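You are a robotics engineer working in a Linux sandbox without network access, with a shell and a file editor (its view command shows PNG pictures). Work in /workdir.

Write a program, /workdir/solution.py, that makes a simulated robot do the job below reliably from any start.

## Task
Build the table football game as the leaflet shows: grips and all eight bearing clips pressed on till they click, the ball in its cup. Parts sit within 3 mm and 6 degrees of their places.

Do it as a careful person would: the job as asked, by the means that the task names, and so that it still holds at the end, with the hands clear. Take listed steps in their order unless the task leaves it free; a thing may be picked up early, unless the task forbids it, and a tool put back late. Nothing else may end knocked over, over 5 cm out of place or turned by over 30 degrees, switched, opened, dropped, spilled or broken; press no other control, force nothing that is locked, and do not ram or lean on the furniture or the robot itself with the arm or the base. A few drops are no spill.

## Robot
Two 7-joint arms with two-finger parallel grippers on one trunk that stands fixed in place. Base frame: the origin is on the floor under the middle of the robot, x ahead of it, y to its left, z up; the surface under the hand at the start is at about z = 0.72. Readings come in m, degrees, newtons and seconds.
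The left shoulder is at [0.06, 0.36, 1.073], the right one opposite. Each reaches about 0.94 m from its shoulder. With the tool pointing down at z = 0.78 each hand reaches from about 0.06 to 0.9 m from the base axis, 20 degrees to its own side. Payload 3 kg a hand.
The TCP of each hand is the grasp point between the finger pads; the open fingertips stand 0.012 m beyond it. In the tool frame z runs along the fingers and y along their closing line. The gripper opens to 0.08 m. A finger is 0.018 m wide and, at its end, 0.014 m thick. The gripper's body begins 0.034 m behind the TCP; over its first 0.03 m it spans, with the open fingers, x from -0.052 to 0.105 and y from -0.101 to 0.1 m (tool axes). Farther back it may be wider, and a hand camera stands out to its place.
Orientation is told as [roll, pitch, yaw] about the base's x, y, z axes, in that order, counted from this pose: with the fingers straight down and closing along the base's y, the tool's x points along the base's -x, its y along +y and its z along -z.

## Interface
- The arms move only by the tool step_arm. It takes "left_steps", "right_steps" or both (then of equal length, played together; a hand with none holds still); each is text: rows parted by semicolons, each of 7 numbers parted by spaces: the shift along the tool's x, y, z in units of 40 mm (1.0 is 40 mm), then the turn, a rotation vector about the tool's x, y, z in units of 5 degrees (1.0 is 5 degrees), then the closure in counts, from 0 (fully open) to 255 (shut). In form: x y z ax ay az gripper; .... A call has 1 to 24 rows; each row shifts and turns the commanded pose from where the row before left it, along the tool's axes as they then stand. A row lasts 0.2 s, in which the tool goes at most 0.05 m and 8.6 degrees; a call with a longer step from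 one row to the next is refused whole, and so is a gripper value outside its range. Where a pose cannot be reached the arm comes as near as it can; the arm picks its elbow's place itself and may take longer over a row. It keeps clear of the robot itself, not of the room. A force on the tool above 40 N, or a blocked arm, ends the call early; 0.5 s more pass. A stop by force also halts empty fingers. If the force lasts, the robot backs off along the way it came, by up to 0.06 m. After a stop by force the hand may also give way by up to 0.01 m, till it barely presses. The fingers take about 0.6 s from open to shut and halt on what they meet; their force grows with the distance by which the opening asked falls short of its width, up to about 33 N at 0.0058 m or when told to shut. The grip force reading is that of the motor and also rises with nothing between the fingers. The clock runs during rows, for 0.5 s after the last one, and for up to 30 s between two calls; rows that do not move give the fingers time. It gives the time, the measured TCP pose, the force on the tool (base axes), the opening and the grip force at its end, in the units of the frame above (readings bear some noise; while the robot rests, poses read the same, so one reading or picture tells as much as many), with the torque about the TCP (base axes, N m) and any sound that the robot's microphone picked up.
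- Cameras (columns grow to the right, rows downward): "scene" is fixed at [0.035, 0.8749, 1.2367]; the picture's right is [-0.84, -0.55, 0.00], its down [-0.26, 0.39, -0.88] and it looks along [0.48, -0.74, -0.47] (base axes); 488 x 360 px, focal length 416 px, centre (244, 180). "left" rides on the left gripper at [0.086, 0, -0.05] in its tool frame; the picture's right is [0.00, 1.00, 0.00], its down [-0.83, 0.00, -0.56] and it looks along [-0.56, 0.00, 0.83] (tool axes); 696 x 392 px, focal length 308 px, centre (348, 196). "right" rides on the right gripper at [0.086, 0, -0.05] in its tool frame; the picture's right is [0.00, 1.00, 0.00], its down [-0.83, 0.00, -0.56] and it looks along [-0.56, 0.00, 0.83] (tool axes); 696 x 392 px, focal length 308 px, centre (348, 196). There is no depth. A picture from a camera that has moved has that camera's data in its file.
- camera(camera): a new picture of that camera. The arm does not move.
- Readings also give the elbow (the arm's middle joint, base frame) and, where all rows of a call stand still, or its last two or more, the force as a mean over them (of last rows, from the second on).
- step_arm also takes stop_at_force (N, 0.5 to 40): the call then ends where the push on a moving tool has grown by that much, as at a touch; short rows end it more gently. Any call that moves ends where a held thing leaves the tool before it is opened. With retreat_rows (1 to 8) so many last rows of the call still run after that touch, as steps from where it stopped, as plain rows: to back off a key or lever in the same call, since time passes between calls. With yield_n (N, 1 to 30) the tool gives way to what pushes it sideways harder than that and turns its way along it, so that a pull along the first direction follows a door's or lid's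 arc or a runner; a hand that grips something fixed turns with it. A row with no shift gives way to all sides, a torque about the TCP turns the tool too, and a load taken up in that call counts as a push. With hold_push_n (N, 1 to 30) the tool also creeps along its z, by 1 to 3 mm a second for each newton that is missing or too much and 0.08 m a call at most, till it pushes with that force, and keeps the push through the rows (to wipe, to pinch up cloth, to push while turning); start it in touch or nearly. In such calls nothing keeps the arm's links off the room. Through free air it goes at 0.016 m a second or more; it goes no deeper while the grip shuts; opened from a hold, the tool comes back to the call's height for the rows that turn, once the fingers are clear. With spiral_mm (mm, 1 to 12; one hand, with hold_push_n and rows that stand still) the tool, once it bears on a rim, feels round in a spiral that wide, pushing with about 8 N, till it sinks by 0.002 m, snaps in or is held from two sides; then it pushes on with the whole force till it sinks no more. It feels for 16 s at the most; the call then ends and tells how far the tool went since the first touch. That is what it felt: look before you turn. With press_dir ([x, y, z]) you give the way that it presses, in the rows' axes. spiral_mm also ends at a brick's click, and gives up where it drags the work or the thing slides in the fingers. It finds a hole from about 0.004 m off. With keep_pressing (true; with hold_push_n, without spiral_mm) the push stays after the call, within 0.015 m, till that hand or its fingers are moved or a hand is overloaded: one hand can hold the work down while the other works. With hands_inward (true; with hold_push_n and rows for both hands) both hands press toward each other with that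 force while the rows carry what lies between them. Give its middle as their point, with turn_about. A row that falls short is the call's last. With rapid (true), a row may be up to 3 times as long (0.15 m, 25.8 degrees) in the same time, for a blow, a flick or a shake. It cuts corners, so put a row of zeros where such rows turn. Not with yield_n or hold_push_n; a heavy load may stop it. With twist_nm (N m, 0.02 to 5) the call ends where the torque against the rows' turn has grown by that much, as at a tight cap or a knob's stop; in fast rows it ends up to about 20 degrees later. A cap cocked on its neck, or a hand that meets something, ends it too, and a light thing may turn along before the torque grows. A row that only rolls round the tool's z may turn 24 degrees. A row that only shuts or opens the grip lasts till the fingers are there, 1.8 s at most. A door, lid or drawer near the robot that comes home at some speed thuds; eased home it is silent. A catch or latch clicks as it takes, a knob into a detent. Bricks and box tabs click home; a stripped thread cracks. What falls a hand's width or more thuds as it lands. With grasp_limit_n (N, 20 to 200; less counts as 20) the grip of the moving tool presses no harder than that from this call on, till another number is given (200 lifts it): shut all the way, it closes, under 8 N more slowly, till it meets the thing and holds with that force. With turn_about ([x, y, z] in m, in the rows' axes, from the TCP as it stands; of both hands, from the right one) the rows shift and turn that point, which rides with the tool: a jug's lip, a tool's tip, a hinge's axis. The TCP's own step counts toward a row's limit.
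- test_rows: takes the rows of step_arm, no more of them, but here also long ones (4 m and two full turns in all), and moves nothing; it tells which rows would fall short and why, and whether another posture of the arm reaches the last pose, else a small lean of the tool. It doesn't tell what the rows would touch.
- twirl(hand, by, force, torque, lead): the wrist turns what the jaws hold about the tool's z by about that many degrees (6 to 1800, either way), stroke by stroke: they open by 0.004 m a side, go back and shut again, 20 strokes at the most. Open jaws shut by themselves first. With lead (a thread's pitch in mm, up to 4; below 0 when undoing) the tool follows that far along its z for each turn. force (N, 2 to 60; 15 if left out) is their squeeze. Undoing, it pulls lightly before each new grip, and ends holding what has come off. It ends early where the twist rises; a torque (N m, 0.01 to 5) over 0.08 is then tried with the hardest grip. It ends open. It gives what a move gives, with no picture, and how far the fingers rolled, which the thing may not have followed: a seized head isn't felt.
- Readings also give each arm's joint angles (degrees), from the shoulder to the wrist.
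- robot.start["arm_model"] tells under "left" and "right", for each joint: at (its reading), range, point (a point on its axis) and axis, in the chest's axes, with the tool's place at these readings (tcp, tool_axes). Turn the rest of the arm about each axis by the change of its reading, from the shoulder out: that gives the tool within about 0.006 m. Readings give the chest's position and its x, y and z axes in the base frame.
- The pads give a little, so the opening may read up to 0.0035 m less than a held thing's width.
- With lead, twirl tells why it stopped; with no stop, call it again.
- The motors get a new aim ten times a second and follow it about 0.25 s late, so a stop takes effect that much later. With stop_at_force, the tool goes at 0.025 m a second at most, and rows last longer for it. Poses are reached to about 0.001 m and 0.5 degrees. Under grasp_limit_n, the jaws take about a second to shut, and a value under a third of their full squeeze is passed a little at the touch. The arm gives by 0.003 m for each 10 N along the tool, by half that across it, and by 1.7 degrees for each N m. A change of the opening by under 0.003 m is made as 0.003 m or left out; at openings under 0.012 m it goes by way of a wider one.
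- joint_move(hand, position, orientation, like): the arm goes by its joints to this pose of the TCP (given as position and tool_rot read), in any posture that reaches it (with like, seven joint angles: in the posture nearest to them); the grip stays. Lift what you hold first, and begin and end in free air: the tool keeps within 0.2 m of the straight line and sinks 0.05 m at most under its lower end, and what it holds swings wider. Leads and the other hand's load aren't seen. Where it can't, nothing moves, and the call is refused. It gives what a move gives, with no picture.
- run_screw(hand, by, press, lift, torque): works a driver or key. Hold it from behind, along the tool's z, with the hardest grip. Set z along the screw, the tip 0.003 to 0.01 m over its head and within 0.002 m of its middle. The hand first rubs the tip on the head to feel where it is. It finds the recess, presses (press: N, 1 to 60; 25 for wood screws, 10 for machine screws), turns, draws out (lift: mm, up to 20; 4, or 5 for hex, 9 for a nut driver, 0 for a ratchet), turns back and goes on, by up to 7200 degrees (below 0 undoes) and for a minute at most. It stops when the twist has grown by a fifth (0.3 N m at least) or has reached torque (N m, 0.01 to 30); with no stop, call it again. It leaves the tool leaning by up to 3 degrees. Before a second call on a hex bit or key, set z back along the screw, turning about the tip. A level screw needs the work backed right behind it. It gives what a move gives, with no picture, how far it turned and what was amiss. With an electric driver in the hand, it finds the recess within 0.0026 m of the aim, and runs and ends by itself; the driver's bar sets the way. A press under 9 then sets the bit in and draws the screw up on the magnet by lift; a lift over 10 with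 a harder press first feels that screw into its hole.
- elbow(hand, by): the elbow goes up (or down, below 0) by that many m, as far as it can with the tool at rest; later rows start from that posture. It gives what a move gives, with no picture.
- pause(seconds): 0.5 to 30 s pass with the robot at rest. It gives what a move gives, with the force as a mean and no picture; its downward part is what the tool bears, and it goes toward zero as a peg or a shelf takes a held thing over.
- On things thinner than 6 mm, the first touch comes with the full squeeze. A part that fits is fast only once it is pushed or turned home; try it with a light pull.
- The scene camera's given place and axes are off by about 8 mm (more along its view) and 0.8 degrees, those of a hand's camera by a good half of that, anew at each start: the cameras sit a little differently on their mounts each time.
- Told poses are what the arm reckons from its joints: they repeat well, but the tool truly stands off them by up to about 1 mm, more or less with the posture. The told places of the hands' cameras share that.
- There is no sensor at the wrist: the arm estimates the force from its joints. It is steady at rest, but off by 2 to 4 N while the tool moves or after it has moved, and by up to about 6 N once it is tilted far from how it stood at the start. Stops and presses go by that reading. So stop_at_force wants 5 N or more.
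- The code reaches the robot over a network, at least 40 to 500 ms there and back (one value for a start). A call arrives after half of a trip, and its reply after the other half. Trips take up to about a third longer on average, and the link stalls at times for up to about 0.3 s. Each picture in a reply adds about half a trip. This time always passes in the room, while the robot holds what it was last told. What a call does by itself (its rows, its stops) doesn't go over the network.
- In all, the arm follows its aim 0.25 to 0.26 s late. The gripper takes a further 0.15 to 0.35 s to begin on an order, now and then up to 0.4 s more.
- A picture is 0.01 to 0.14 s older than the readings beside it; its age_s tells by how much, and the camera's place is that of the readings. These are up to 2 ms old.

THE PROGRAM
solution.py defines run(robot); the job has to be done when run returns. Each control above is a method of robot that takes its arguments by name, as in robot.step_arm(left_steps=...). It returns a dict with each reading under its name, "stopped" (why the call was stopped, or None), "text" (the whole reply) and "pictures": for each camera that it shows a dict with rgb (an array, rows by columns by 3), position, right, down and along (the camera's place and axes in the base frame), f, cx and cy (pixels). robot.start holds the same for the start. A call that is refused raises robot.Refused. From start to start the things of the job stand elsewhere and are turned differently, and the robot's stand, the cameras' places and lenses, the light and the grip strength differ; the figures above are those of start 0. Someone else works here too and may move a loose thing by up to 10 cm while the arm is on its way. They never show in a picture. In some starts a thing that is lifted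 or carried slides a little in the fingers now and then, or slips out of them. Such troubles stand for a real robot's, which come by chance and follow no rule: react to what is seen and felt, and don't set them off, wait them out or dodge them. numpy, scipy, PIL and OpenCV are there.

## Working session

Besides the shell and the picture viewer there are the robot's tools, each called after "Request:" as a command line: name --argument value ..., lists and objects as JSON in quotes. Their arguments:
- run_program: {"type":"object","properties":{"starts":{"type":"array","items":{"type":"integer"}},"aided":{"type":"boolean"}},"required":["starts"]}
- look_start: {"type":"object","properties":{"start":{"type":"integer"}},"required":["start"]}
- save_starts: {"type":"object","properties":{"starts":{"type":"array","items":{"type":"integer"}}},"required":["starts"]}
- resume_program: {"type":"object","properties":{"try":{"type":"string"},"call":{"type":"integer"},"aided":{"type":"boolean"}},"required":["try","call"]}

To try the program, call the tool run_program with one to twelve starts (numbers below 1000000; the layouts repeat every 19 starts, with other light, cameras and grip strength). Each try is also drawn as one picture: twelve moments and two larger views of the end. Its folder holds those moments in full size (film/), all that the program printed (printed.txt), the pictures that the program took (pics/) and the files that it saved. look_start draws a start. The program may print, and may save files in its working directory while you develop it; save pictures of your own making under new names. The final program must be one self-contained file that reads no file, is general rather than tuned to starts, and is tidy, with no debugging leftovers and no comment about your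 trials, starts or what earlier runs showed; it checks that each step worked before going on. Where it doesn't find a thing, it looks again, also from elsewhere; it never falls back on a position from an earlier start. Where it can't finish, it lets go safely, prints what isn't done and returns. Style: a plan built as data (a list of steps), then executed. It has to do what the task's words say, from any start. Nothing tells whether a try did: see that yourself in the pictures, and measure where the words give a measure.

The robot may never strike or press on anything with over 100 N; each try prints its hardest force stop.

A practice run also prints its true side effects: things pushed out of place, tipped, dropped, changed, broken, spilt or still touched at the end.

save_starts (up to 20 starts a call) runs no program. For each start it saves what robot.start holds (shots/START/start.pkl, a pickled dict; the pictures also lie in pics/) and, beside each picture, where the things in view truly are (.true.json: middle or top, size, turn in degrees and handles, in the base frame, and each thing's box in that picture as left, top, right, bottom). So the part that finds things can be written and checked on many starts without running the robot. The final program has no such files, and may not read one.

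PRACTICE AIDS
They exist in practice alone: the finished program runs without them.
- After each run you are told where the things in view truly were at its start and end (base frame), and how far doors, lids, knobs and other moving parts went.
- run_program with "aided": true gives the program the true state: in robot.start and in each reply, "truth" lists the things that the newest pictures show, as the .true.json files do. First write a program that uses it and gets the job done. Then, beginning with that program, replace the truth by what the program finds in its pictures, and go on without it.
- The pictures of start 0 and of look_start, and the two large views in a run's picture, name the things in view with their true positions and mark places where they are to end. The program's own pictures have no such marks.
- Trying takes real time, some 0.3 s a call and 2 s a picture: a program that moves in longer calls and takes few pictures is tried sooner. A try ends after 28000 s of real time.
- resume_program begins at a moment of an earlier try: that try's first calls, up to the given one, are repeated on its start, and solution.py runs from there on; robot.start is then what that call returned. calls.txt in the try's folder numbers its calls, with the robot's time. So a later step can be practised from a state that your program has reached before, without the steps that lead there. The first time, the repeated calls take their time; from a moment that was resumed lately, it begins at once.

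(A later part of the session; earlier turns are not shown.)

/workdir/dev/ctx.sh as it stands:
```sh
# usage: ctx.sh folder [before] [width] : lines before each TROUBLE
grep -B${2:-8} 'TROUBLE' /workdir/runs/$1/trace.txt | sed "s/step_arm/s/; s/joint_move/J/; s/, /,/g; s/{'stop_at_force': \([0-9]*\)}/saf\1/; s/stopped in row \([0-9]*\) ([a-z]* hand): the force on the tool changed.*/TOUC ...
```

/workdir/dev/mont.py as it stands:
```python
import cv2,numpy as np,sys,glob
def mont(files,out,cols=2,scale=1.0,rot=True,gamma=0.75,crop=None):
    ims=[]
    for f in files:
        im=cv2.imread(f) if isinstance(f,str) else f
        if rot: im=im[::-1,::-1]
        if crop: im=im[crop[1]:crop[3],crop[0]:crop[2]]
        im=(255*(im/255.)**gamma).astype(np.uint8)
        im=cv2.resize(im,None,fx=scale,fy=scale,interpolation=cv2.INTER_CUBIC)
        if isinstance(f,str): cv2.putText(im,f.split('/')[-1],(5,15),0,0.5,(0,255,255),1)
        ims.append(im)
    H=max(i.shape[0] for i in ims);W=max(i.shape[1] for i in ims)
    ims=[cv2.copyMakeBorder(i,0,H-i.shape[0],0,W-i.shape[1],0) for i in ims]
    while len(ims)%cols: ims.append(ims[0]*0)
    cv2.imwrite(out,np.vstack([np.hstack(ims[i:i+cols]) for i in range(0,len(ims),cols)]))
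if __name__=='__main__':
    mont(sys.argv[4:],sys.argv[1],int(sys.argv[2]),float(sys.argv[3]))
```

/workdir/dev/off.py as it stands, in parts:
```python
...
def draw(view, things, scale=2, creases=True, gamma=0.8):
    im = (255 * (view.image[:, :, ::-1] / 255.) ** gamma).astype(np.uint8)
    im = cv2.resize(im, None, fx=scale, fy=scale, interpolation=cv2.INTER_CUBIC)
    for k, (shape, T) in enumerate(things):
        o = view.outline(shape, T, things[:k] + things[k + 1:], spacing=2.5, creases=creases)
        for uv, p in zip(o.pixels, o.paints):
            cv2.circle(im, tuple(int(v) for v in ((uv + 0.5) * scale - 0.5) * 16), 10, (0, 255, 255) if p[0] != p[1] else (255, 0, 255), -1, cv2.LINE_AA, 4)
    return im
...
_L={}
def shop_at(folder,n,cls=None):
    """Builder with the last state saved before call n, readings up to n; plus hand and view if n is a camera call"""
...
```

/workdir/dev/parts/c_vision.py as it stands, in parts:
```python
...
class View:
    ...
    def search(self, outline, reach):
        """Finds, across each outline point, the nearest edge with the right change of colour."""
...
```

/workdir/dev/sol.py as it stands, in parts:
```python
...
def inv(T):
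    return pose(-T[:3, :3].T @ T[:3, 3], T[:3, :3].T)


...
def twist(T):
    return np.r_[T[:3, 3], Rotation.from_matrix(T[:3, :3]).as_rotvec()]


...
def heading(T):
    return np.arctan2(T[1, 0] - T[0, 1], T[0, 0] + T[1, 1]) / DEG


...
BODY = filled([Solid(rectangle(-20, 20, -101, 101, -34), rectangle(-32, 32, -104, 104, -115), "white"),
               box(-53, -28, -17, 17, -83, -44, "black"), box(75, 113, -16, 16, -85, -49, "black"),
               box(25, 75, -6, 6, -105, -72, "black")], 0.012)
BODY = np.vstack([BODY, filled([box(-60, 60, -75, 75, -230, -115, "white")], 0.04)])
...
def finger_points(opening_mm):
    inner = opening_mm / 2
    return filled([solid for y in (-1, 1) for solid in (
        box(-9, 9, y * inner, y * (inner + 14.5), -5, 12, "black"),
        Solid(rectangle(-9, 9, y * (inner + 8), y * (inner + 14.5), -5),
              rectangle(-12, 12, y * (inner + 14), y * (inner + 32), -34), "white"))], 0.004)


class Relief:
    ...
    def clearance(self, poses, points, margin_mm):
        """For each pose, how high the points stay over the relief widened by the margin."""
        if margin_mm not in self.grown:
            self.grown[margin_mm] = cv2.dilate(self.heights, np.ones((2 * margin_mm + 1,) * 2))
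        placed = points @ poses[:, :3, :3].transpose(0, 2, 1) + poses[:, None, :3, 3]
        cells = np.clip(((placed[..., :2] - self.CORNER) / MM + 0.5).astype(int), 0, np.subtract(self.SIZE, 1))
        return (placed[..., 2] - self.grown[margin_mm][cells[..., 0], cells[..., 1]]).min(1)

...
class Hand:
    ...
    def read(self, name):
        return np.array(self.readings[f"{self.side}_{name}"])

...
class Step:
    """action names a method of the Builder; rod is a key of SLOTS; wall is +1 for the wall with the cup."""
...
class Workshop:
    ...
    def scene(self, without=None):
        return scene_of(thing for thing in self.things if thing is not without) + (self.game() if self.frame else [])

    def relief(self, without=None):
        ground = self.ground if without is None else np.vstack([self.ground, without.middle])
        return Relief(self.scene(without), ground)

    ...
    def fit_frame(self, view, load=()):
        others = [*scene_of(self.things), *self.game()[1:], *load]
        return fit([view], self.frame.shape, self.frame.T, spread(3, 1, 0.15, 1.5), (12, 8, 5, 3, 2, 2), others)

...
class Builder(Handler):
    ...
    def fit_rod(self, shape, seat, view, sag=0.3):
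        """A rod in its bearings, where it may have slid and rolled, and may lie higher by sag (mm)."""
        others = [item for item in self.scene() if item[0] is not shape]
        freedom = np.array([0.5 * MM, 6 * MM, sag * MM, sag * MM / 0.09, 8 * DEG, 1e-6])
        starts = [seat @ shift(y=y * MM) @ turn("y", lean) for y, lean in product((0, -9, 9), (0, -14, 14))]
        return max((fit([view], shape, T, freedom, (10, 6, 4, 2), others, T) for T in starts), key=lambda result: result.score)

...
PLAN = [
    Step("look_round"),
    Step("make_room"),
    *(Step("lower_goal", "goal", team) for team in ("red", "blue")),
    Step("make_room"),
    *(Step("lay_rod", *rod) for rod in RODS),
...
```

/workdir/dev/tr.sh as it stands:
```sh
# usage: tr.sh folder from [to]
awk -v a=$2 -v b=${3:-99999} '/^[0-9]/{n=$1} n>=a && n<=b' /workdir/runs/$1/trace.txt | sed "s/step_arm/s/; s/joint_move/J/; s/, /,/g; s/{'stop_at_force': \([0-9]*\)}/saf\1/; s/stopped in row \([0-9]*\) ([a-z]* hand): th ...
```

```bash
cd /workdir; sh dev/ctx.sh 025_start105 14 200 | grep -B16 "met something"; echo ----; sh dev/ctx.sh 025_start107 12 200 | grep -B14 "met something"
```

```text
   # TROUBLE press clip on the red striker rod at the wall without the cup the fingers did not shut on the clip as they should
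--
698 s  t1070.0 l p[592.6,44.6,925.5] r[0.0,24.3,94.0] F[-0.8,0.2,2.0] w19.7 
699 camera left
   # frame 0.94 924 [0.1,0.95,-0.45,0.35,-1.71,-1.17]
700 s  t1071.5 l p[592.6,44.8,944.7] r[0.0,24.3,94.0] F[-1.0,0.1,1.8] w19.7 
701 J  t1074.6 l p[637.3,117.1,944.7] r[-0.2,-20.0,94.0] F[0.5,0.5,-0.7] w19.7 
702 s  t1076.2 l p[637.5,117.9,832.2] r[-0.3,-20.0,94.0] F[0.4,-1.0,0.1] w19.7 
703 camera left
   # load grip [0.95,0.95,0.95,0.19,0.18] 109 w19.7 [0.3599,0.0092,-0.2978] true[-0.6,-0.0,-0.9] tilt90
704 J  t1079.8 r p[659.5,-205.1,869.8] r[-0.2,0.0,93.8] F[0.1,-1.5,1.7] w0.0 
705 s  t1082.0 r p[660.0,-204.2,827.5] r[-0.1,0.0,93.8] F[-0.6,-2.1,1.0] w0.0 
706 s saf8 t1084.3 r p[659.4,-204.1,784.0] r[-0.1,0.0,93.8] F[1.3,-1.9,0.6] w0.0 
707 s saf8 t1085.2 r p[659.4,-196.7,784.2] r[-0.2,0.0,93.9] F[-0.3,-1.2,0.7] w0.0 
708 s saf8 t1087.4 l p[638.1,117.7,802.1] r[-0.3,-20.0,94.0] F[-0.2,-1.2,3.3] w19.7 TOUCH3
709 s saf8 t1088.6 l p[638.4,117.7,800.7] r[-0.2,-20.1,93.9] F[0.2,0.1,0.9] w19.7 TOUCH1
   # TROUBLE press blue grip on the blue keeper rod the left hand has met something
----
   # TROUBLE press red grip on the red striker rod the left arm was stopped: stopped (left hand): the held thing left the tool; the commanded pose is now the measured one
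--
1030 J  t1789.6 r p[395.0,-99.5,921.8] r[-0.3,4.3,89.2] F[-0.4,-2.3,1.1] w19.5  stops so far=1,the hardest at 40 N
1031 s  t1790.9 r p[394.8,-99.8,921.4] r[-0.3,4.3,89.2] F[-0.3,-2.3,1.0] w19.5  stops so far=1,the hardest at 40 N
1032 camera right
   # frame 0.80 552 [-0.67,-1.65,0.3,-2.84,1.91,0.17]
1033 J  t1793.3 r p[344.0,-152.6,870.1] r[0.2,11.9,89.3] F[0.0,0.1,0.9] w19.5  stops so far=1,the hardest at 40 N
1034 s  t1794.7 r p[344.2,-152.8,832.0] r[0.1,11.9,89.3] F[-0.1,-0.2,2.0] w19.5  stops so far=1,the hardest at 40 N
1035 camera right
   # load grip [0.97,0.97,0.97,0.97,0.97] 76 w19.5 [0.52,1.01,-1.95] true[-0.2,0.5,0.5] tilt90
1036 J  t1797.4 l p[349.0,171.4,870.5] r[0.3,0.3,-90.7] F[0.6,1.5,-0.6] w30.6  stops so far=1,the hardest at 40 N
1037 s  t1798.9 l p[349.0,171.4,827.1] r[0.2,0.2,-90.7] F[0.4,0.4,0.1] w0.0  stops so far=1,the hardest at 40 N
1038 s saf8 t1801.1 l p[349.0,172.0,798.6] r[0.3,0.1,-90.6] F[-0.4,0.8,2.4] w0.0 TOUCH3
1039 s saf8 t1802.3 l p[349.3,171.9,798.5] r[0.2,0.2,-90.7] F[-1.5,0.6,2.8] w0.0 TOUCH1
   # TROUBLE press blue grip on the blue keeper rod the left hand has met something
--
1092 J  t1894.0 r p[395.7,-97.6,922.0] r[0.1,3.8,89.4] F[-0.8,-1.5,0.6] w19.5  stops so far=1,the hardest at 40 N
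1093 s  t1895.3 r p[395.6,-97.8,921.8] r[0.1,3.9,89.4] F[-0.7,-1.3,0.4] w19.5  stops so far=1,the hardest at 40 N
1094 camera right
   # frame 0.79 567 [-0.11,-0.0,0.34,-3.2,2.39,-0.57]
1095 J  t1897.5 r p[345.3,-151.9,870.0] r[0.1,12.2,89.3] F[0.4,-1.0,0.7] w19.5  stops so far=1,the hardest at 40 N
1096 s  t1898.8 r p[344.8,-151.6,832.3] r[0.1,12.1,89.3] F[0.0,-1.3,2.4] w19.5  stops so far=1,the hardest at 40 N
1097 camera right
   # load grip [0.97,0.97,0.97,0.97,0.97] 76 w19.5 [0.37,0.57,-1.2] true[0.2,-0.7,0.0] tilt90
1098 J  t1901.5 l p[349.1,171.7,870.1] r[0.2,0.4,-90.8] F[-0.9,0.9,0.7] w80.1  stops so far=1,the hardest at 40 N
1099 s  t1903.0 l p[348.9,171.5,826.8] r[0.2,0.0,-90.7] F[-1.8,0.3,-0.3] w0.0  stops so far=1,the hardest at 40 N
1100 s saf8 t1905.2 l p[348.6,171.5,798.8] r[0.3,0.0,-90.7] F[-0.6,1.5,3.4] w0.0 TOUCH3
1101 s saf8 t1906.4 l p[348.9,171.6,798.6] r[0.2,0.0,-90.7] F[-0.3,0.2,3.3] w0.0 TOUCH1
   # TROUBLE press blue grip on the blue keeper rod the left hand has met something
```

```bash
cd /workdir; cat dev/parts/e_arm.py
```

```text
# ---------------------------------------------------------------- arms

CAMERA = shift(0.0855, 0, -0.0505) @ turn("y", -34.1) @ turn("z", 90)
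PAD = 3 * MM


def gazing(target, distance, yaw, slant):
    """The tool pose at which the hand camera looks at a point, slant degrees off the vertical."""
    camera = tool((0, 0, 0), yaw, 34.1 - slant) @ CAMERA
    return tool(target - distance * camera[:3, 2] - camera[:3, 3], yaw, 34.1 - slant)


class Chain:
    """The kinematics of one arm; all methods work on stacks of postures (radians)."""

    SEEDS = np.radians([[a, -20 if a else 0, -a, 130, -a, 50, wrist] for a in (0, 60, -60) for wrist in (-160, -45, 70)])

    def __init__(self, arm_model, chest):
        self.zero, self.limits = np.radians(arm_model["at"]), np.radians(arm_model["range"]).T
        self.axes, self.points = np.array(arm_model["axis"]), np.array(arm_model["point"]) + chest
        self.axes /= np.linalg.norm(self.axes, axis=1, keepdims=True)
        self.tool = pose(np.array(arm_model["tcp"]) + chest,
                         Rotation.from_matrix(np.transpose(arm_model["tool_axes"])).as_matrix())

    def forward(self, Q):
        """The tool's poses, and the joints' axes and points."""
        T, axes, points = np.tile(np.eye(4), (len(Q), 1, 1)), [], []
        for axis, point, angles in zip(self.axes, self.points, (Q - self.zero).T):
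            axes.append(T[:, :3, :3] @ axis)
            points.append(T[:, :3, :3] @ point + T[:, :3, 3])
            T[:, :3, :3] = T[:, :3, :3] @ Rotation.from_rotvec(np.outer(angles, axis)).as_matrix()
            T[:, :3, 3] = points[-1] - T[:, :3, :3] @ point
        return T @ self.tool, np.stack(axes, 1), np.stack(points, 1)

    def strain(self, Q):
        """How twisted and how near their limits the joints are, and the slope of that."""
        low, high = np.maximum(0, 1 - (Q - self.limits[0]) / 0.4), np.maximum(0, 1 - (self.limits[1] - Q) / 0.4)
        weights = np.array([0.1, 0, 0.25, 0, 0.25, 0, 0])
        return (weights * Q ** 2 + 4 * (low ** 3 + high ** 3)).sum(1), 2 * weights * Q + 30 * (high ** 2 - low ** 2)

    def settle(self, goals, Q, rounds=35):
        """Postures near Q that reach the goals, and their strain (infinite where they fall short)."""
        for left in range(rounds, 0, -1):
            T, axes, points = self.forward(Q)
            turns = Rotation.from_matrix(goals[:, :3, :3] @ T[:, :3, :3].transpose(0, 2, 1)).as_rotvec()
            miss = np.c_[goals[:, :3, 3] - T[:, :3, 3], 0.3 * turns][..., None]
            Jt = np.concatenate([np.cross(axes, T[:, None, :3, 3] - points), 0.3 * axes], 2)
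            J = Jt.transpose(0, 2, 1)
            ease = -np.clip(0.08 * self.strain(Q)[1], -0.2, 0.2)[..., None] * (left > 5)
            step = (Jt @ np.linalg.solve(J @ Jt + 1e-5 * np.eye(6), miss - J @ ease) + ease)[..., 0]
            step /= np.maximum(1, np.abs(step).max(1, keepdims=True) / 0.4)
            Q = np.clip(Q + step, self.limits[0] + 0.03, self.limits[1] - 0.03)
        return Q, np.where(np.linalg.norm(miss, axis=(1, 2)) < 0.002, self.strain(Q)[0], np.inf)

    def solve(self, goals):
        """The least strained posture for each goal."""
        count = len(self.SEEDS)
        Q, strain = self.settle(np.repeat(goals, count, 0), np.tile(self.SEEDS, (len(goals), 1)))
        best = strain.reshape(-1, count).argmin(1) + count * np.arange(len(goals))
        return Q[best], strain[best]


def filled(solids, spacing):
    """Points all through four-sided solids."""
    points = []
    for solid in solids:
        corners = solid.points[[0, 1, 3, 2, 4, 5, 7, 6]].reshape(2, 2, 2, 3)
        for axis in range(3):
            count = int(np.linalg.norm(np.diff(corners, axis=axis), axis=-1).max() / spacing) + 2
            corners = np.linspace(corners.take(0, axis), corners.take(1, axis), count, axis=axis)
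        points.append(corners.reshape(-1, 3))
    return np.vstack(points)


BODY = filled([Solid(rectangle(-20, 20, -101, 101, -34), rectangle(-32, 32, -104, 104, -115), "white"),
               box(-53, -28, -17, 17, -83, -44, "black"), box(75, 113, -16, 16, -85, -49, "black"),
               box(25, 75, -6, 6, -105, -72, "black")], 0.012)
BODY = np.vstack([BODY, filled([box(-60, 60, -75, 75, -230, -115, "white")], 0.04)])


@cache
def finger_points(opening_mm):
    inner = opening_mm / 2
    return filled([solid for y in (-1, 1) for solid in (
        box(-9, 9, y * inner, y * (inner + 14.5), -5, 12, "black"),
        Solid(rectangle(-9, 9, y * (inner + 8), y * (inner + 14.5), -5),
              rectangle(-12, 12, y * (inner + 14), y * (inner + 32), -34), "white"))], 0.004)


class Relief:
    """The height of whatever stands on the table, on a 1 mm grid. Far from the known ground, something is assumed to."""

    CORNER, SIZE = np.array([0.0, -1.0]), (1400, 2000)

    def __init__(self, scene, ground=None):
        self.heights, self.grown = np.full(self.SIZE, TABLE, np.float32), {}
        if ground is not None:
            self.heights += 0.08
            cv2.polylines(self.heights, [self.hull(ground)], True, TABLE, 220)
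            cv2.fillConvexPoly(self.heights, self.hull(ground), TABLE)
        bodies = [at(T, solid.points) for shape, T in scene for solid in shape.solids]
        for points in sorted(bodies, key=lambda points: points[:, 2].max()):
            cv2.fillConvexPoly(self.heights, self.hull(points), float(points[:, 2].max()))

    def hull(self, points):
        return cv2.convexHull(np.round((points[:, :2] - self.CORNER)[:, ::-1] / MM).astype(np.int32))

    def free_spots(self, ground, near, count=24):
        """Points of the known ground with much room around them and not far from a point."""
        room, headroom = (cv2.distanceTransform((self.heights < TABLE + height).astype(np.uint8), cv2.DIST_L2, 3)[::10, ::10]
                          for height in (0.002, 0.03))
        inside = cv2.fillConvexPoly(np.zeros(self.SIZE, np.uint8), self.hull(ground), 1)[::10, ::10]
        places = np.moveaxis(np.indices(room.shape), 0, -1) * 0.01 + self.CORNER
        merit = np.minimum(room, 55) / 12 + np.minimum(headroom, 125) / 25 - np.linalg.norm(places - near[:2], axis=2) / 0.12
        merit[(room < 36) | (cv2.erode(inside, np.ones((3, 3))) == 0)] = -np.inf
        spots = []
        while len(spots) < count and merit.max() > -np.inf:
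            spots.append(places[np.unravel_index(merit.argmax(), merit.shape)])
            merit[np.linalg.norm(places - spots[-1], axis=2) < 0.045] = -np.inf
        return spots

    def clearance(self, poses, points, margin_mm):
        """For each pose, how high the points stay over the relief widened by the margin."""
        if margin_mm not in self.grown:
            self.grown[margin_mm] = cv2.dilate(self.heights, np.ones((2 * margin_mm + 1,) * 2))
        placed = points @ poses[:, :3, :3].transpose(0, 2, 1) + poses[:, None, :3, 3]
        cells = np.clip(((placed[..., :2] - self.CORNER) / MM + 0.5).astype(int), 0, np.subtract(self.SIZE, 1))
        return (placed[..., 2] - self.grown[margin_mm][cells[..., 0], cells[..., 1]]).min(1)

    def crowding(self, poses, openings):
        """0 where the hand has ample room, more where it has little, infinite where it would touch."""
        cost, openings = np.zeros(len(poses)), np.round(np.divide(openings, MM))
        for opening, (finger_margin, body_margin, price) in product(np.unique(openings), ((1, 5, np.inf), (3, 9, 1.0), (6, 16, 0.3))):
            free = np.flatnonzero(np.isfinite(cost) & (openings == opening))
            touches = ((self.clearance(poses[free], finger_points(opening), finger_margin) < 1.5 * MM)
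                       | (self.clearance(poses[free], BODY, body_margin) < (body_margin - 1) * MM))
            cost[free[touches]] += price
        return cost


class Hand:
    """One arm with its gripper and camera. aim is the pose that it was last told, T the measured one."""

    def __init__(self, robot, readings, side):
        self.robot, self.readings, self.side = robot, readings, side
        self.chain = Chain(readings["arm_model"][side], readings["chest position"])
        self.mount_error, self.closure = np.eye(4), 0
        self.aim, self.held = self.T, None
        self.parked = self.clicked = False

    def read(self, name):
        return np.array(self.readings[f"{self.side}_{name}"])

    @property
    def T(self):
        return pose(self.read("position")) @ turn("xyz", *self.read("tool_rot")) @ DOWN

    @property
    def opening(self):
        return float(self.read("grip_width"))

    @property
    def force(self):
        return self.read("contact_force")

    @property
    def slipped(self):
        return bool(self.held) and self.opening < self.held.grasp.least

    def load(self):
        """The held part, as a scene."""
        return [(self.held.shape, self.T @ self.held.T)] if self.held else []

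    def call(self, control, **arguments):
        try:
            reply = getattr(self.robot, control)(**arguments)
        except self.robot.Refused as refusal:
            raise Refusal(f"{control} was refused: {refusal}") from refusal
        self.readings.update(reply)
        self.clicked |= any(sound in str(reply.get("heard")) for sound in ("snap", "click"))
        return reply

    def path(self, goals, stride=0.04, swing=7.0):
        """Poses that lead straight through the goals, at most stride (m) and swing (degrees) apart."""
        poses = []
        for start, goal in zip([self.aim, *goals], goals):
            distance, angle = gap(start, goal)
            count = int(max(distance / stride, angle / swing)) + 1
            poses += [start @ nudge(twist(inv(start) @ goal) * k / count) for k in range(1, count + 1)]
        return poses

    def play(self, poses, **options):
        """Runs one row for each pose, in several calls if they are many; gives the last reply."""
        for first in range(0, len(poses), 24):
            way = [self.aim, *poses[first:first + 24]]
            rows = [twist(inv(a) @ b) / np.repeat([0.04, 5 * DEG], 3) for a, b in zip(way, way[1:])]
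            text = "; ".join(" ".join(f"{value:.5f}" for value in row) + f" {self.closure}" for row in rows)
            reply = self.call("step_arm", **{f"{self.side}_steps": text}, **options)
            self.aim = way[-1]
            if reply["stopped"]:
                fine, here = [a @ nudge(twist(inv(a) @ b) * k) for a, b in zip(way, way[1:]) for k in np.linspace(0, 1, 200)], self.T
                self.aim = min(fine, key=lambda T: np.linalg.norm(T[:3, 3] - here[:3, 3]))
                break
        return reply

    def move(self, *goals, stride=0.04, settle=False):
        """Through free air."""
        self.parked = False
        reply = self.play(self.path(goals, stride) + [goals[-1]] * (2 if settle else 0))
        distance, angle = gap(self.T, goals[-1])
        if reply["stopped"] or distance > 0.012 or angle > 4:
            self.aim = self.T
            raise Trouble(f"the {self.side} hand fell short by {distance / MM:.0f} mm ({reply['stopped']})")

    def feel(self, goal, stride=0.02, force=6):
        """Slowly toward a goal; tells whether a touch ended it."""
        self.parked = False
        return bool(self.play(self.path([goal], stride), stop_at_force=force)["stopped"])

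    def approach(self, goal):
        """Slowly through a narrow place. A single touch may be noise in the force."""
        if self.feel(goal, force=8) and self.feel(goal, force=8):
            raise Trouble(f"the {self.side} hand has met something")

    def set_opening(self, opening, now=True):
        self.closure = int(np.clip(round(255 * (1 - opening / 0.08)), 0, 255))
        if now:
            self.play([self.aim])

    def swing_to(self, goal, posture):
        """By the joints, in the given posture."""
        self.parked = False
        orientation = Rotation.from_matrix((goal @ DOWN)[:3, :3]).as_euler("xyz", degrees=True)
        reply = self.call("joint_move", hand=self.side, position=goal[:3, 3].tolist(),
                          orientation=orientation.tolist(), like=np.degrees(posture).tolist())
        self.aim = self.T if reply["stopped"] else goal
        if reply["stopped"]:
            raise Trouble(f"the {self.side} arm was stopped: {reply['stopped']}")

    def view(self, picture=None):
        picture = picture or self.call("camera", camera=self.side)["pictures"][self.side]
        return View(picture, self.mount_error, [(fingers_model(self.opening), self.T)])
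```

```bash
cd /workdir; cat runs/025_start107/printed.txt | cut -c1-200; grep -n "seated keeper\|seated striker\|# rod\|## STEP 2[0-4]\|## STEP 1[7-9]" runs/025_start107/trace.txt | cut -c1-140; sh dev/tr.sh 025_start107 1100 1135 170 | cut -c1-150; grep -n "seated keeper\|seated striker\|# rod" runs/025_start105/trace.txt | cut -c1-140; grep -B3 -m1 "hardest at 40" runs/025_start107/trace.txt | cut -c1-300
```

```text
make room: the left arm was stopped: stopped (left hand): the held thing left the tool; the commanded pose is now the measured one
make room: the left hand fell short by 5 mm (stopped in row 3 (left hand): the held thing left the tool; the commanded pose is now the measured one)
make room: the clip has slipped out
press red grip on the red striker rod: the left arm was stopped: stopped (left hand): the held thing left the tool; the commanded pose is now the measured one
press blue grip on the blue keeper rod: the left hand has met something
press blue grip on the blue keeper rod: the left hand has met something
straighten on the blue keeper rod: the rod does not stay straight
built
calls 1363 t 2307 cpu 208 real 3016
575:   # seated keeper 0.74 161 [-0.68, -0.76, 2.29, -0.12, -89.86, -0.01]
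602:   # seated striker 0.76 357 [-0.17, 1.09, 0.78, 8.0, -263.6, 0.98]
631:   # seated striker 0.86 330 [1.0, 1.34, 1.22, 3.0, -105.61, 0.0]
658:   # seated keeper 0.80 165 [0.24, 0.97, 1.88, -8.1, -148.6, -1.0]
960:   ## STEP 17 press red grip on the red keeper rod cpu136 real1738
1018:   ## STEP 18 press red grip on the red striker rod cpu139 real1873
1249:   ## STEP 19 press blue grip on the blue striker rod cpu159 real2282
1303:   ## STEP 20 press blue grip on the blue keeper rod cpu161 real2385
1565:   ## STEP 21 straighten on the red keeper rod cpu184 real2797
1574:   # rod 0.86 128 -1.3mm 15.3deg next 1
1587:   # rod 0.79 77 0.4mm 1.5deg next -1
1589:   ## STEP 22 straighten on the blue striker rod cpu187 real2823
1594:   # rod 0.85 149 -1.4mm -0.3deg next 1
1596:   ## STEP 23 straighten on the red striker rod cpu189 real2827
1601:   # rod 0.85 145 -3.3mm 1.6deg next 1
1614:   # rod 0.85 145 -0.4mm -0.0deg next -1
1616:   ## STEP 24 straighten on the blue keeper rod cpu192 real2849
1621:   # rod 0.84 131 -0.9mm -15.3deg next 1
1634:   # rod 0.87 128 -0.1mm -15.2deg next -1
1647:   # rod 0.84 129 0.5mm 14.9deg next 1.6
1660:   # rod 0.89 129 -0.3mm -15.2deg next -1.6
1673:   # rod 0.86 128 0.4mm 14.9deg next 2.2
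1686:   # rod 0.85 130 -0.4mm -15.1deg next -2.2
1699:   # rod 0.86 128 0.3mm 14.9deg next 0
1723:   # rod 0.80 135 -0.8mm -15.2deg next 1
1736:   # rod 0.78 104 -0.7mm 3.0deg next -1
1100 s saf8 t1905.2 l p[348.6,171.5,798.8] r[0.3,0.0,-90.7] F[-0.6,1.5,3.4] w0.0 TOUCH3
1101 s saf8 t1906.4 l p[348.9,171.6,798.6] r[0.2,0.0,-90.7] F[-0.3,0.2,3.3] w0.0 TOUCH1
   # TROUBLE press blue grip on the blue keeper rod the left hand has met something
1102 s  t1908.2 l p[348.9,171.6,798.7] r[0.2,0.0,-90.7] F[-0.8,0.5,1.3] w8.1  stops so far=1,the hardest at 40 N
1103 s saf15 t1910.1 l p[348.7,171.3,827.7] r[0.2,0.0,-90.7] F[-0.4,2.1,-1.9] w8.1  stops so far=1,the hardest at 40 N
   # set down grip [0.41,-0.3,0.73] 90.0
1104 s  t1911.7 l p[348.6,171.7,869.4] r[0.2,0.0,-90.7] F[0.3,0.8,-0.4] w8.1  stops so far=1,the hardest at 40 N
1105 J  t1914.5 l p[400.1,539.2,1040.0] r[-0.2,0.0,0.1] F[-1.7,-0.4,1.2] w8.1  stops so far=1,the hardest at 40 N
1106 s  t1916.5 l p[399.8,539.9,1039.8] r[-0.2,0.0,0.1] F[-1.0,0.0,1.0] w8.1  stops so far=1,the hardest at 40 N
1107 s  t1917.5 r p[344.0,-151.2,869.6] r[0.2,12.2,89.3] F[0.6,-0.8,0.8] w19.5  stops so far=1,the hardest at 40 N
1108 J  t1919.5 r p[408.8,-300.7,869.5] r[-0.1,12.0,-0.1] F[-1.0,-0.5,1.6] w19.5  stops so far=1,the hardest at 40 N
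1109 s  t1920.8 r p[408.7,-300.2,832.4] r[-0.1,12.0,0.1] F[-0.2,-1.2,1.1] w19.5  stops so far=1,the hardest at 40 N
1110 s saf8 t1924.8 r p[408.7,-300.3,749.1] r[-0.1,12.0,0.1] F[0.6,-0.1,2.4] w19.5  stops so far=1,the hardest at 40 N
1111 s saf6 t1926.8 r p[408.9,-300.3,737.5] r[-0.1,12.1,0.1] F[-1.1,-0.3,2.6] w19.5 TOUCH5
1112 s  t1928.0 r p[409.1,-300.3,737.4] r[-0.1,12.0,0.1] F[-0.7,-0.3,2.3] w31.5  stops so far=1,the hardest at 40 N
1113 s  t1929.7 r p[408.8,-299.7,828.3] r[-0.1,12.0,0.1] F[-0.1,-0.1,2.5] w31.5  stops so far=1,the hardest at 40 N
1114 s  t1930.9 r p[409.0,-299.8,870.2] r[-0.1,11.8,0.1] F[0.5,-1.2,0.4] w79.8  stops so far=1,the hardest at 40 N
1115 J  t1935.7 r p[427.1,-306.3,870.0] r[-0.1,-11.0,160.0] F[1.1,-0.8,1.7] w79.8  stops so far=1,the hardest at 40 N
1116 s  t1937.2 r p[427.1,-306.1,808.3] r[0.0,-11.0,159.9] F[0.1,-0.9,2.8] w79.8  stops so far=1,the hardest at 40 N
1117 camera right
1118 s  t1938.8 r p[426.6,-306.3,870.4] r[-0.1,-10.8,159.9] F[0.9,-0.4,1.2] w79.8  stops so far=1,the hardest at 40 N
1119 J  t1942.4 r p[413.0,-283.6,870.4] r[-0.1,14.0,80.0] F[-0.5,-1.5,1.0] w79.8  stops so far=1,the hardest at 40 N
1120 s  t1943.9 r p[412.7,-283.3,808.5] r[-0.1,14.0,80.1] F[-0.4,-0.2,2.2] w79.8  stops so far=1,the hardest at 40 N
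1121 camera right
1122 s  t1945.5 r p[412.6,-284.0,869.5] r[0.0,13.9,80.1] F[-0.6,0.2,1.4] w79.8  stops so far=1,the hardest at 40 N
1123 J  t1947.6 r p[426.6,-300.0,869.8] r[-0.1,14.1,-0.2] F[-0.7,-0.5,0.8] w79.8  stops so far=1,the hardest at 40 N
1124 s  t1949.1 r p[426.2,-300.3,809.0] r[-0.1,14.1,0.0] F[-0.4,-0.9,2.4] w79.8  stops so far=1,the hardest at 40 N
1125 camera right
1126 s  t1950.7 r p[426.4,-299.9,869.5] r[-0.1,14.0,0.0] F[-0.1,-1.0,0.2] w79.8  stops so far=1,the hardest at 40 N
1127 J  t1952.8 r p[414.4,-316.4,870.0] r[0.1,13.9,-75.1] F[0.6,-0.7,1.5] w79.8  stops so far=1,the hardest at 40 N
1128 s  t1954.3 r p[414.5,-316.4,808.9] r[0.0,14.0,-74.9] F[0.6,-1.0,1.7] w79.8  stops so far=1,the hardest at 40 N
1129 camera right
   # fallen options [0.93,0.93,0.93,0.25,0.25] 5
   # alike [(0,0.93,76),(0,0.82,-75)]
   # examined ('grip','blue') [0.41,-0.3,0.73] 0 4 -> [0.4095,-0.3001,0.73] 0 0.934 150.0956 | rod grip true[0.5,0.1,0.0] tilt90 h20
1130 s  t1956.9 r p[414.0,-316.3,869.9] r[0.0,13.9,-75.0] F[1.2,-1.0,0.4] w79.8  stops so far=1,the hardest at 40 N
1131 J  t1959.7 r p[399.5,-540.1,1040.2] r[0.0,0.1,0.2] F[1.7,-0.2,1.5] w79.8  stops so far=1,the hardest at 40 N
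1132 s  t1961.0 r p[399.9,-539.8,1040.0] r[0.0,0.1,0.1] F[1.7,-0.2,1.3] w79.8  stops so far=1,the hardest at 40 N
1133 J  t1963.3 l p[356.7,148.9,933.0] r[-0.1,29.0,-70.1] F[0.0,0.9,-0.8] w8.1  stops so far=1,the hardest at 40 N
1134 s  t1965.5 l p[356.9,149.3,933.1] r[-0.1,28.9,-70.0] F[0.7,1.5,-0.6] w80.1  stops so far=1,the hardest at 40 N
1135 camera left
268:   # seated keeper 0.79 152 [0.29, 1.29, 3.35, -29.97, 80.39, 0.0]
295:   # seated striker 0.81 303 [0.17, -0.39, 0.42, -4.57, -248.08, 0.0]
324:   # seated striker 0.84 228 [0.71, -0.6, 1.2, 11.69, -13.58, -1.44]
351:   # seated keeper 0.82 133 [0.8, 0.17, 1.47, 7.19, -23.91, 0.0]
1049:   # rod 0.77 126 -2.9mm 15.4deg next 1
1062:   # rod 0.86 94 0.0mm 1.6deg next -1
1069:   # rod 0.73 148 -1.4mm 0.6deg next 1
1076:   # rod 0.75 141 -3.2mm -1.8deg next 1
1089:   # rod 0.78 145 0.2mm 0.1deg next -1
1096:   # rod 0.78 130 -1.0mm 15.8deg next 1
1109:   # rod 0.83 72 0.4mm 1.5deg next -1
216 joint_move  t420.0 r p[405.8, -167.6, 870.1] r[0.2, 0.1, 50.0] F[1.4, -1.3, 0.9] w0.0 
217 step_arm  t421.5 r p[404.8, -167.4, 826.7] r[0.2, 0.1, 49.9] F[1.6, -1.1, 0.9] w0.0 
218 step_arm {'stop_at_force': 8} t425.1 r p[405.3, -167.7, 755.8] r[0.2, 0.1, 49.9] F[1.3, -0.2, 2.3] w0.0 
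219 step_arm {'stop_at_force': 6} t426.5 r p[405.7, -168.2, 750.4] r[0.1, 0.1, 49.8] F[0.6, -1.0, 0.6] w0.0 stopped in row 4 (right hand): the force on the tool passed its limit at 40 N (the readings are from after the stop); the commanded pose is now the measured one stops so far=1, the hardest at 
```

```bash
cd /workdir/dev; export OMP_NUM_THREADS=1 OPENBLAS_NUM_THREADS=1; cat > t_slide.py <<'E'
from off import *
import os,re,off
ims=[]
for path in sorted(glob.glob('/workdir/runs/025_start*')):
    f=os.path.basename(path); step=None; row=[]
    lines=open(path+'/trace.txt').read().split('\n'); n=0; last=None
    for i,l in enumerate(lines):
        if l[:1].isdigit(): n=int(l.split()[0])
        m=re.search(r'## STEP (\d+)',l)
        if m: step=PLAN[int(m.group(1))]
        if '# frame ' in l and 'found' not in l and step and step.action=='press_grip':
            shop,hand,v=shop_at(f,n)
            if v is None: continue
            T=shop.fit_frame(v).T; rod=shop.built[Step('lay_rod',*step.rod)]
            r=shop.fit_rod(rod.shape,T@rod.T,v); tw=twist(inv(T@rod.T)@r.T)
            row.append(f'{n}:{step.rod[0][0]}{step.rod[1][0]} s{r.score:.2f}/{r.count} {tw[1]*1000:.1f}')
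            if (f[-3:],n) in (('107',1032),('105',699)): ims.append(draw(v,[(rod.shape,r.T)],1)[::-1,::-1])
    print(f[-3:],' | '.join(row)); off._L.clear()
cv2.imwrite('../tmp/m.png',np.hstack(ims))
E
python t_slide.py
```

```text
100 517:kr s0.71/38 -1.4 | 563:sr s0.25/126 0.9 | 610:sb s0.17/151 3.8 | 681:kb s0.66/68 -0.6
101 508:kr s0.77/19 -0.6 | 551:sr s0.16/144 0.2 | 613:sb s0.19/117 2.2 | 659:kb s0.72/43 -0.4
102 518:kr s0.78/16 1.8 | 567:sr s0.07/174 -2.1 | 612:sb s0.18/163 -4.6 | 660:kb s0.66/36 -1.4
103 713:kr s0.76/25 1.4 | 761:sr s0.21/129 1.8 | 819:sb s0.13/163 0.8 | 865:kb s0.61/44 -0.8
104 440:kr s0.90/69 -0.4 | 486:sr s0.11/162 -18.9 | 535:sb s0.10/166 3.8 | 604:kb s0.83/87 -0.2
105 538:kr s0.68/36 -1.6 | 605:sr s0.14/157 -3.0 | 651:sb s0.18/161 -13.1 | 699:kb s0.76/66 -0.2 | 768:kb s0.71/15 0.8
106 708:kr s0.69/23 2.6 | 779:sr s0.17/135 20.4 | 847:sb s0.13/155 9.1 | 915:kb s0.77/29 0.2
107 739:kr s0.76/36 -0.8 | 864:sr s0.13/162 -4.3 | 970:sb s0.83/224 1.5 | 1032:kb s0.66/42 -9.2 | 1094:kb s0.65/44 -8.5 | 1156:kb s0.65/44 -8.3
108 712:kr s0.70/40 -0.9 | 774:sr s0.18/157 1.1 | 826:sb s0.29/130 -6.1 | 872:kb s0.76/15 1.5
109 888:kr s0.65/40 -2.1 | 961:sr s0.19/116 -5.9 | 1008:sb s0.92/123 -0.3 | 1054:kb s0.75/48 -0.8
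110 515:kr s0.89/16 -0.5 | 558:sr s0.12/164 5.7 | 603:sb s0.19/152 -4.1 | 669:kb s0.64/26 0.8
111 541:kr s0.76/37 -1.1 | 600:sr s0.26/135 1.8 | 649:sb s0.18/141 -0.4 | 715:kb s0.80/86 -0.0
```

View /workdir/tmp/m.png

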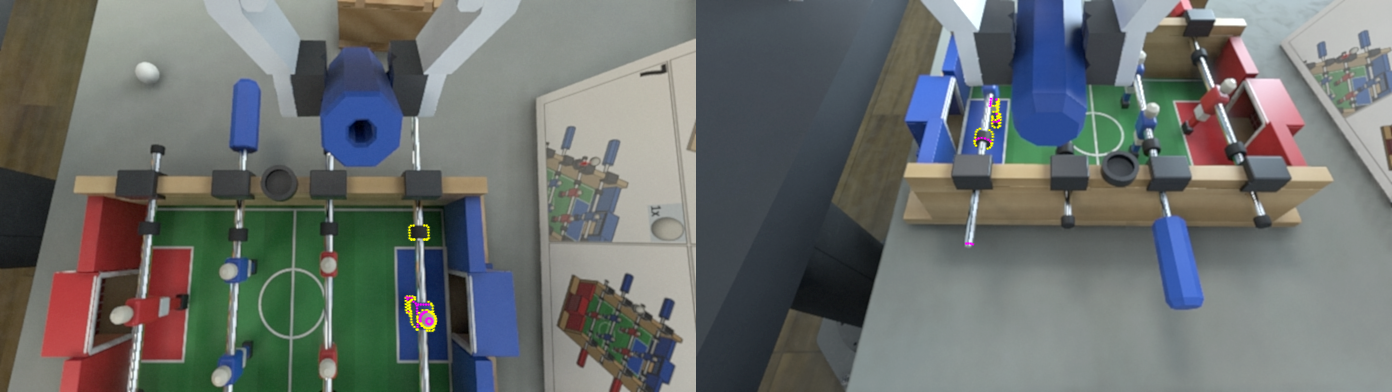

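```bash
cd /workdir/dev; export OMP_NUM_THREADS=1 OPENBLAS_NUM_THREADS=1; grep -A8 "def rack_model" parts/b_models.py; sh tr.sh 025_start105 686 698 150 | grep "#"; sh tr.sh 025_start105 750 782 150 | grep -v " J "; python - <<'E'
from off import *
shop,hand,v=shop_at('025_start105',703)
ims=[draw(v,shop.scene(),1)[::-1,::-1]]
shop,_,_=shop_at('025_start105',709); h=shop.hands[0]
print(h.T[:3,3],[(t.kind,np.round(t.T[:3,3],3),round(heading(t.T))) for t in shop.things])
print([t for t in shop.readings['truth'] if isinstance(t,dict) and ('rack' in t['name'] or 'grip' in t['name'])])
r=shop.relief()
for name,P in (('body',BODY),('fing',finger_points(20))):
    for m in (0,2,5,9): print(name,m,r.clearance(h.T[None],P,m))
shop,hand,v=shop_at('025_start105',699)
ims.append(draw(v,shop.scene(),1)[::-1,::-1])
cv2.imwrite('../tmp/m.png',np.hstack(ims))
E
```

```text
def rack_model():
    return Shape([box(-50, 50, -100, 100, 0, 4.3, "wood"),
                  *(box(-50, 50, y * 83.4, y * 93, 4.3, 52, "wood") for y in (-1, 1)),
                  *(box(a, b, y * 83.4, y * 93, 52, 59, "wood")
                    for y in (-1, 1) for a, b in ((-50, -33.6), (-26.4, 26.4), (33.6, 50)))])


def rod_model(men, team):
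    """y runs along the axis to the bare end, z to the men's heads."""
   # inspect grip 0.97 132 [0.2586,-0.8284,-0.0,-0.0,-0.0,0.1466]
   # load grip [0.88,0.88,0.88,0.23,0.13] 111 w19.7 [-0.7795,0.6353,0.9485] true[0.2,0.4,-0.0] tilt90
   # bore 132.2695 805.2497
   # load grip [0.93,0.93,0.93,0.19,0.16] 113 w19.7 [-0.0801,-0.1279,-0.1854] true[-0.3,-0.1,-0.3] tilt90
750 camera right
   # noted 
   # take left blue grip [0.4695,0.2899,0.73] grasp [0.0,2.0,5.5] 0.0 0.0
752 s  t1167.4 r p[399.8,-540.1,1040.4] r[-0.1,0.2,0.1] F[0.3,-2.2,-0.1] w79.9 
754 s  t1170.7 l p[467.6,290.0,826.9] r[0.1,0.1,0.2] F[0.6,-0.3,1.9] w79.9 
755 camera left
   # inspect grip 0.90 173 [-0.41,0.17,-0.0,0.0,-0.0,-1.38]
756 s  t1172.3 l p[467.5,290.0,826.9] r[0.1,0.1,0.2] F[0.7,-0.3,2.0] w31.6 
757 s saf8 t1176.6 l p[467.0,289.3,735.2] r[0.1,0.1,0.2] F[0.3,0.6,0.8] w31.6 
758 s  t1177.8 l p[467.0,289.3,735.2] r[0.1,0.1,0.2] F[0.3,0.6,0.8] w19.4 
759 camera left
   # load grip [0.75,0.74,0.75,0.74,0.75] 103 w19.4 [-0.5182,0.0051,0.8812] true[0.7,-0.3,0.0] tilt90
   # bore 173.0061 382.1197
760 s  t1179.3 l p[467.3,289.4,830.4] r[0.1,0.2,0.3] F[-1.6,-1.5,-0.2] w19.4 
761 s  t1180.2 l p[467.7,289.2,869.5] r[0.1,0.2,0.2] F[-0.1,-1.0,-1.4] w19.4 
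763 s  t1184.0 l p[637.0,133.1,829.9] r[0.1,0.0,-86.0] F[0.1,0.5,0.7] w19.4 
764 camera left
   # load grip [0.97,0.97,0.97,0.97,0.97] 103 w19.4 [1.1715,-0.4134,-0.8002] true[0.8,0.2,0.3] tilt90
765 s  t1185.6 l p[637.1,133.3,869.5] r[0.0,0.0,-86.0] F[-0.1,0.5,1.0] w19.4 
767 s  t1188.0 l p[590.6,75.9,921.0] r[0.0,4.0,-86.2] F[-0.1,0.5,0.6] w19.4 
768 camera left
   # frame 0.85 479 [-0.3,-0.82,-0.44,-0.86,-0.94,-2.0]
770 s  t1191.1 l p[636.6,133.5,830.5] r[0.2,-0.1,-85.9] F[-0.1,0.2,1.6] w19.4 
771 camera left
   # load grip [0.91,0.91,0.91,0.91,0.91] 112 w19.4 [1.32,-0.09,-0.22] true[0.2,-0.2,0.7] tilt90
773 s  t1197.2 r p[657.8,-191.3,826.7] r[0.1,-0.3,-86.3] F[1.9,-2.7,0.9] w0.0 
774 s saf8 t1199.6 r p[658.4,-191.1,783.8] r[0.1,-0.3,-86.3] F[-0.1,-0.6,-0.3] w0.0 
775 s saf8 t1200.5 r p[657.5,-184.0,784.0] r[0.0,0.2,-86.3] F[-0.7,-1.4,0.4] w0.0 
776 s saf8 t1202.9 l p[637.4,132.7,786.2] r[0.1,-0.1,-86.4] F[0.7,0.1,2.0] w19.4 
777 s saf6 t1203.7 l p[637.3,132.7,786.4] r[0.1,-0.1,-86.4] F[0.7,0.1,2.0] w19.4 
778 s saf6 t1208.1 l p[639.2,101.1,786.6] r[0.1,-0.1,-86.4] F[-0.8,1.4,0.3] w19.4 TOUCH19
   # enter (0,0) h0.5 [0.3003,-0.3786]
779 s  t1209.2 l p[638.8,100.6,786.6] r[0.1,0.0,-86.4] F[-0.2,2.5,-0.2] w19.4 
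780 s  t1210.0 l p[639.3,100.0,786.6] r[0.1,0.0,-86.4] F[-0.7,4.6,0.3] w19.4 
781 s  t1210.9 l p[639.5,99.2,786.4] r[0.1,0.0,-86.3] F[-0.8,7.0,0.2] w19.4 
782 s  t1211.7 l p[639.4,98.4,786.5] r[0.0,0.1,-86.3] F[-1.1,8.1,0.8] w19.4 
[0.638 0.118 0.801] [('rack', array([ 0.622, -0.378,  0.72 ]), 180), ('rack', array([0.62 , 0.295, 0.72 ]), 0), ('leaflet', array([ 0.758, -0.052,  0.72 ]), -1), ('ring', array([0.405, 0.384, 0.72 ]), 0), ('grip', array([0.495, 0.367, 0.73 ]), -3), ('ball', array([0.383, 0.15 , 0.73 ]), 2), ('ball', array([ 0.945, -0.262,  0.73 ]), 0)]
[{'name': 'rod grip', 'centre': [0.593, -0.206, 0.782], 'size': [0.02, 0.02, 0.056], 'yaw': 5.0, 'tilt': 90, 'foot_top_z': [0.772, 0.792]}, {'name': 'rod grip', 'centre': [0.46, -0.215, 0.782], 'size': [0.02, 0.02, 0.056], 'yaw': -179.0, 'tilt': 90, 'foot_top_z': [0.772, 0.792]}, {'name': 'rod grip', 'centre': [0.506, 0.089, 0.782], 'size': [0.02, 0.02, 0.056], 'yaw': -176.0, 'tilt': 90, 'foot_top_z': [0.772, 0.792]}, {'name': 'rod grip', 'centre': [0.638, 0.117, 0.793], 'size': [0.02, 0.02, 0.056], 'yaw': -85.0, 'tilt': 96, 'foot_top_z': [0.78, 0.806]}]
body 0 [0.016]
body 2 [0.016]
body 5 [0.016]
body 9 [0.013]
fing 0 [0.066]
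fing 2 [0.066]
fing 5 [0.066]
fing 9 [0.066]
```

View /workdir/tmp/m.png

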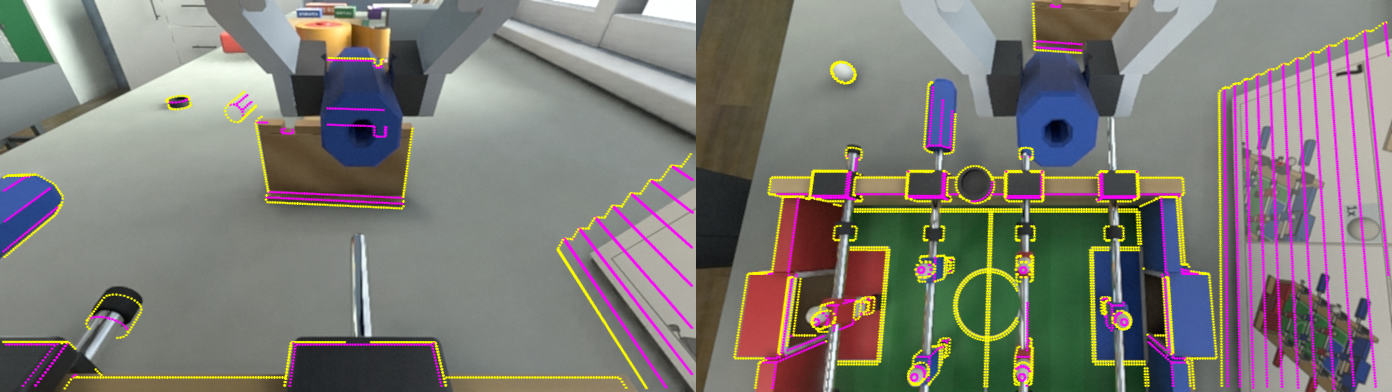

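```bash
cd /workdir/dev; export OMP_NUM_THREADS=1 OPENBLAS_NUM_THREADS=1; python - <<'E'
from off import *
for n in (699,703,704,705,706,707,708,709,768):
    shop,_,_=shop_at('025_start105',n)
    print(n,[(t['name'][:9],t['centre'][:2]) for t in shop.readings['truth'] if isinstance(t,dict) and ('frame' in t['name'] or 'grip' in t['name'])])
for n in (739,864,970,1020,1032):
    shop,_,_=shop_at('025_start107',n)
    print(n,[(t['name'],t['centre'][:2]) for t in shop.readings['truth'] if isinstance(t,dict) and ('frame' in t['name'] or 'keeper' in t['name'])])
E
sh tr.sh 025_start107 785 800 150 | cut -c1-190 | head -30
```

```text
699 [('table foo', [0.549, -0.055]), ('rod grip', [0.593, -0.206]), ('rod grip', [0.46, -0.215]), ('rod grip', [0.506, 0.089]), ('rod grip', [0.594, 0.039])]
703 [('table foo', [0.549, -0.055]), ('rod grip', [0.593, -0.206]), ('rod grip', [0.46, -0.215]), ('rod grip', [0.506, 0.089]), ('rod grip', [0.637, 0.117])]
704 [('table foo', [0.549, -0.055]), ('rod grip', [0.593, -0.206]), ('rod grip', [0.46, -0.215]), ('rod grip', [0.506, 0.089]), ('rod grip', [0.637, 0.117])]
705 [('table foo', [0.549, -0.055]), ('rod grip', [0.593, -0.206]), ('rod grip', [0.46, -0.215]), ('rod grip', [0.506, 0.089]), ('rod grip', [0.637, 0.117])]
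706 [('table foo', [0.549, -0.055]), ('rod grip', [0.593, -0.206]), ('rod grip', [0.46, -0.215]), ('rod grip', [0.506, 0.089]), ('rod grip', [0.638, 0.117])]
707 [('table foo', [0.549, -0.055]), ('rod grip', [0.593, -0.206]), ('rod grip', [0.46, -0.215]), ('rod grip', [0.506, 0.089]), ('rod grip', [0.637, 0.117])]
708 [('table foo', [0.549, -0.055]), ('rod grip', [0.593, -0.206]), ('rod grip', [0.46, -0.215]), ('rod grip', [0.506, 0.089]), ('rod grip', [0.638, 0.117])]
709 [('table foo', [0.549, -0.055]), ('rod grip', [0.593, -0.206]), ('rod grip', [0.46, -0.215]), ('rod grip', [0.506, 0.089]), ('rod grip', [0.638, 0.117])]
768 [('table foo', [0.549, -0.055]), ('rod grip', [0.593, -0.206]), ('rod grip', [0.506, 0.089]), ('rod grip', [0.591, 0.074])]
739 [('table football frame', [0.447, 0.027]), ('keeper rod', [0.548, 0.042]), ('keeper rod', [0.346, 0.018])]
864 [('table football frame', [0.447, 0.027]), ('keeper rod', [0.545, 0.041]), ('keeper rod', [0.347, 0.028])]
970 [('table football frame', [0.447, 0.027]), ('keeper rod', [0.544, 0.041]), ('keeper rod', [0.347, 0.028])]
1020 [('table football frame', [0.447, 0.027]), ('keeper rod', [0.544, 0.041]), ('keeper rod', [0.347, 0.028])]
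1032 [('table football frame', [0.447, 0.027]), ('keeper rod', [0.544, 0.041]), ('keeper rod', [0.347, 0.028])]
785 J  t1406.6 r p[350.0,-184.6,934.4] r[0.0,19.3,90.1] F[1.0,-0.2,0.4] w0.0  stops so far=1,the hardest at 40 N
786 s  t1408.8 r p[350.2,-185.0,934.5] r[0.0,19.3,90.0] F[1.0,-0.3,0.4] w79.5  stops so far=1,the hardest at 40 N
787 camera right
788 J  t1411.6 r p[337.2,-171.6,934.0] r[-0.1,19.2,-0.3] F[1.6,-1.4,1.6] w79.5  stops so far=1,the hardest at 40 N
789 s  t1412.9 r p[337.3,-171.6,934.1] r[-0.1,19.1,-0.1] F[1.8,-1.4,1.5] w79.5  stops so far=1,the hardest at 40 N
790 camera right
   # fallen options [0.85,0.85,0.5,0.5] 4
   # alike [(0,0.85,-4),(0,0.97,4)]
791 J  t1419.6 r p[382.4,-148.2,869.7] r[0.1,-10.9,159.8] F[-1.0,-1.2,0.6] w79.5  stops so far=1,the hardest at 40 N
792 s  t1420.9 r p[382.9,-148.3,843.6] r[0.1,-10.9,159.8] F[0.6,-0.3,1.6] w79.5  stops so far=1,the hardest at 40 N
793 camera right
794 s  t1422.3 r p[382.8,-149.0,870.0] r[0.1,-10.9,159.8] F[0.7,-0.4,-0.4] w79.5  stops so far=1,the hardest at 40 N
795 J  t1425.5 r p[332.7,-131.8,870.6] r[0.1,1.2,79.7] F[0.5,-1.4,0.3] w79.5  stops so far=1,the hardest at 40 N
796 s  t1427.0 r p[332.0,-131.7,810.8] r[0.2,1.2,79.8] F[0.4,-1.1,0.6] w79.5  stops so far=1,the hardest at 40 N
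797 camera right
798 s  t1428.5 r p[332.7,-131.7,870.2] r[0.2,1.1,79.8] F[0.3,-0.9,0.0] w79.5  stops so far=1,the hardest at 40 N
799 J  t1431.1 r p[331.6,-130.0,869.8] r[0.1,14.0,0.0] F[0.6,-1.1,1.0] w79.5  stops so far=1,the hardest at 40 N
800 s  t1432.4 r p[331.6,-130.0,855.8] r[0.1,14.0,0.1] F[0.8,-0.8,1.0] w79.5  stops so far=1,the hardest at 40 N
```

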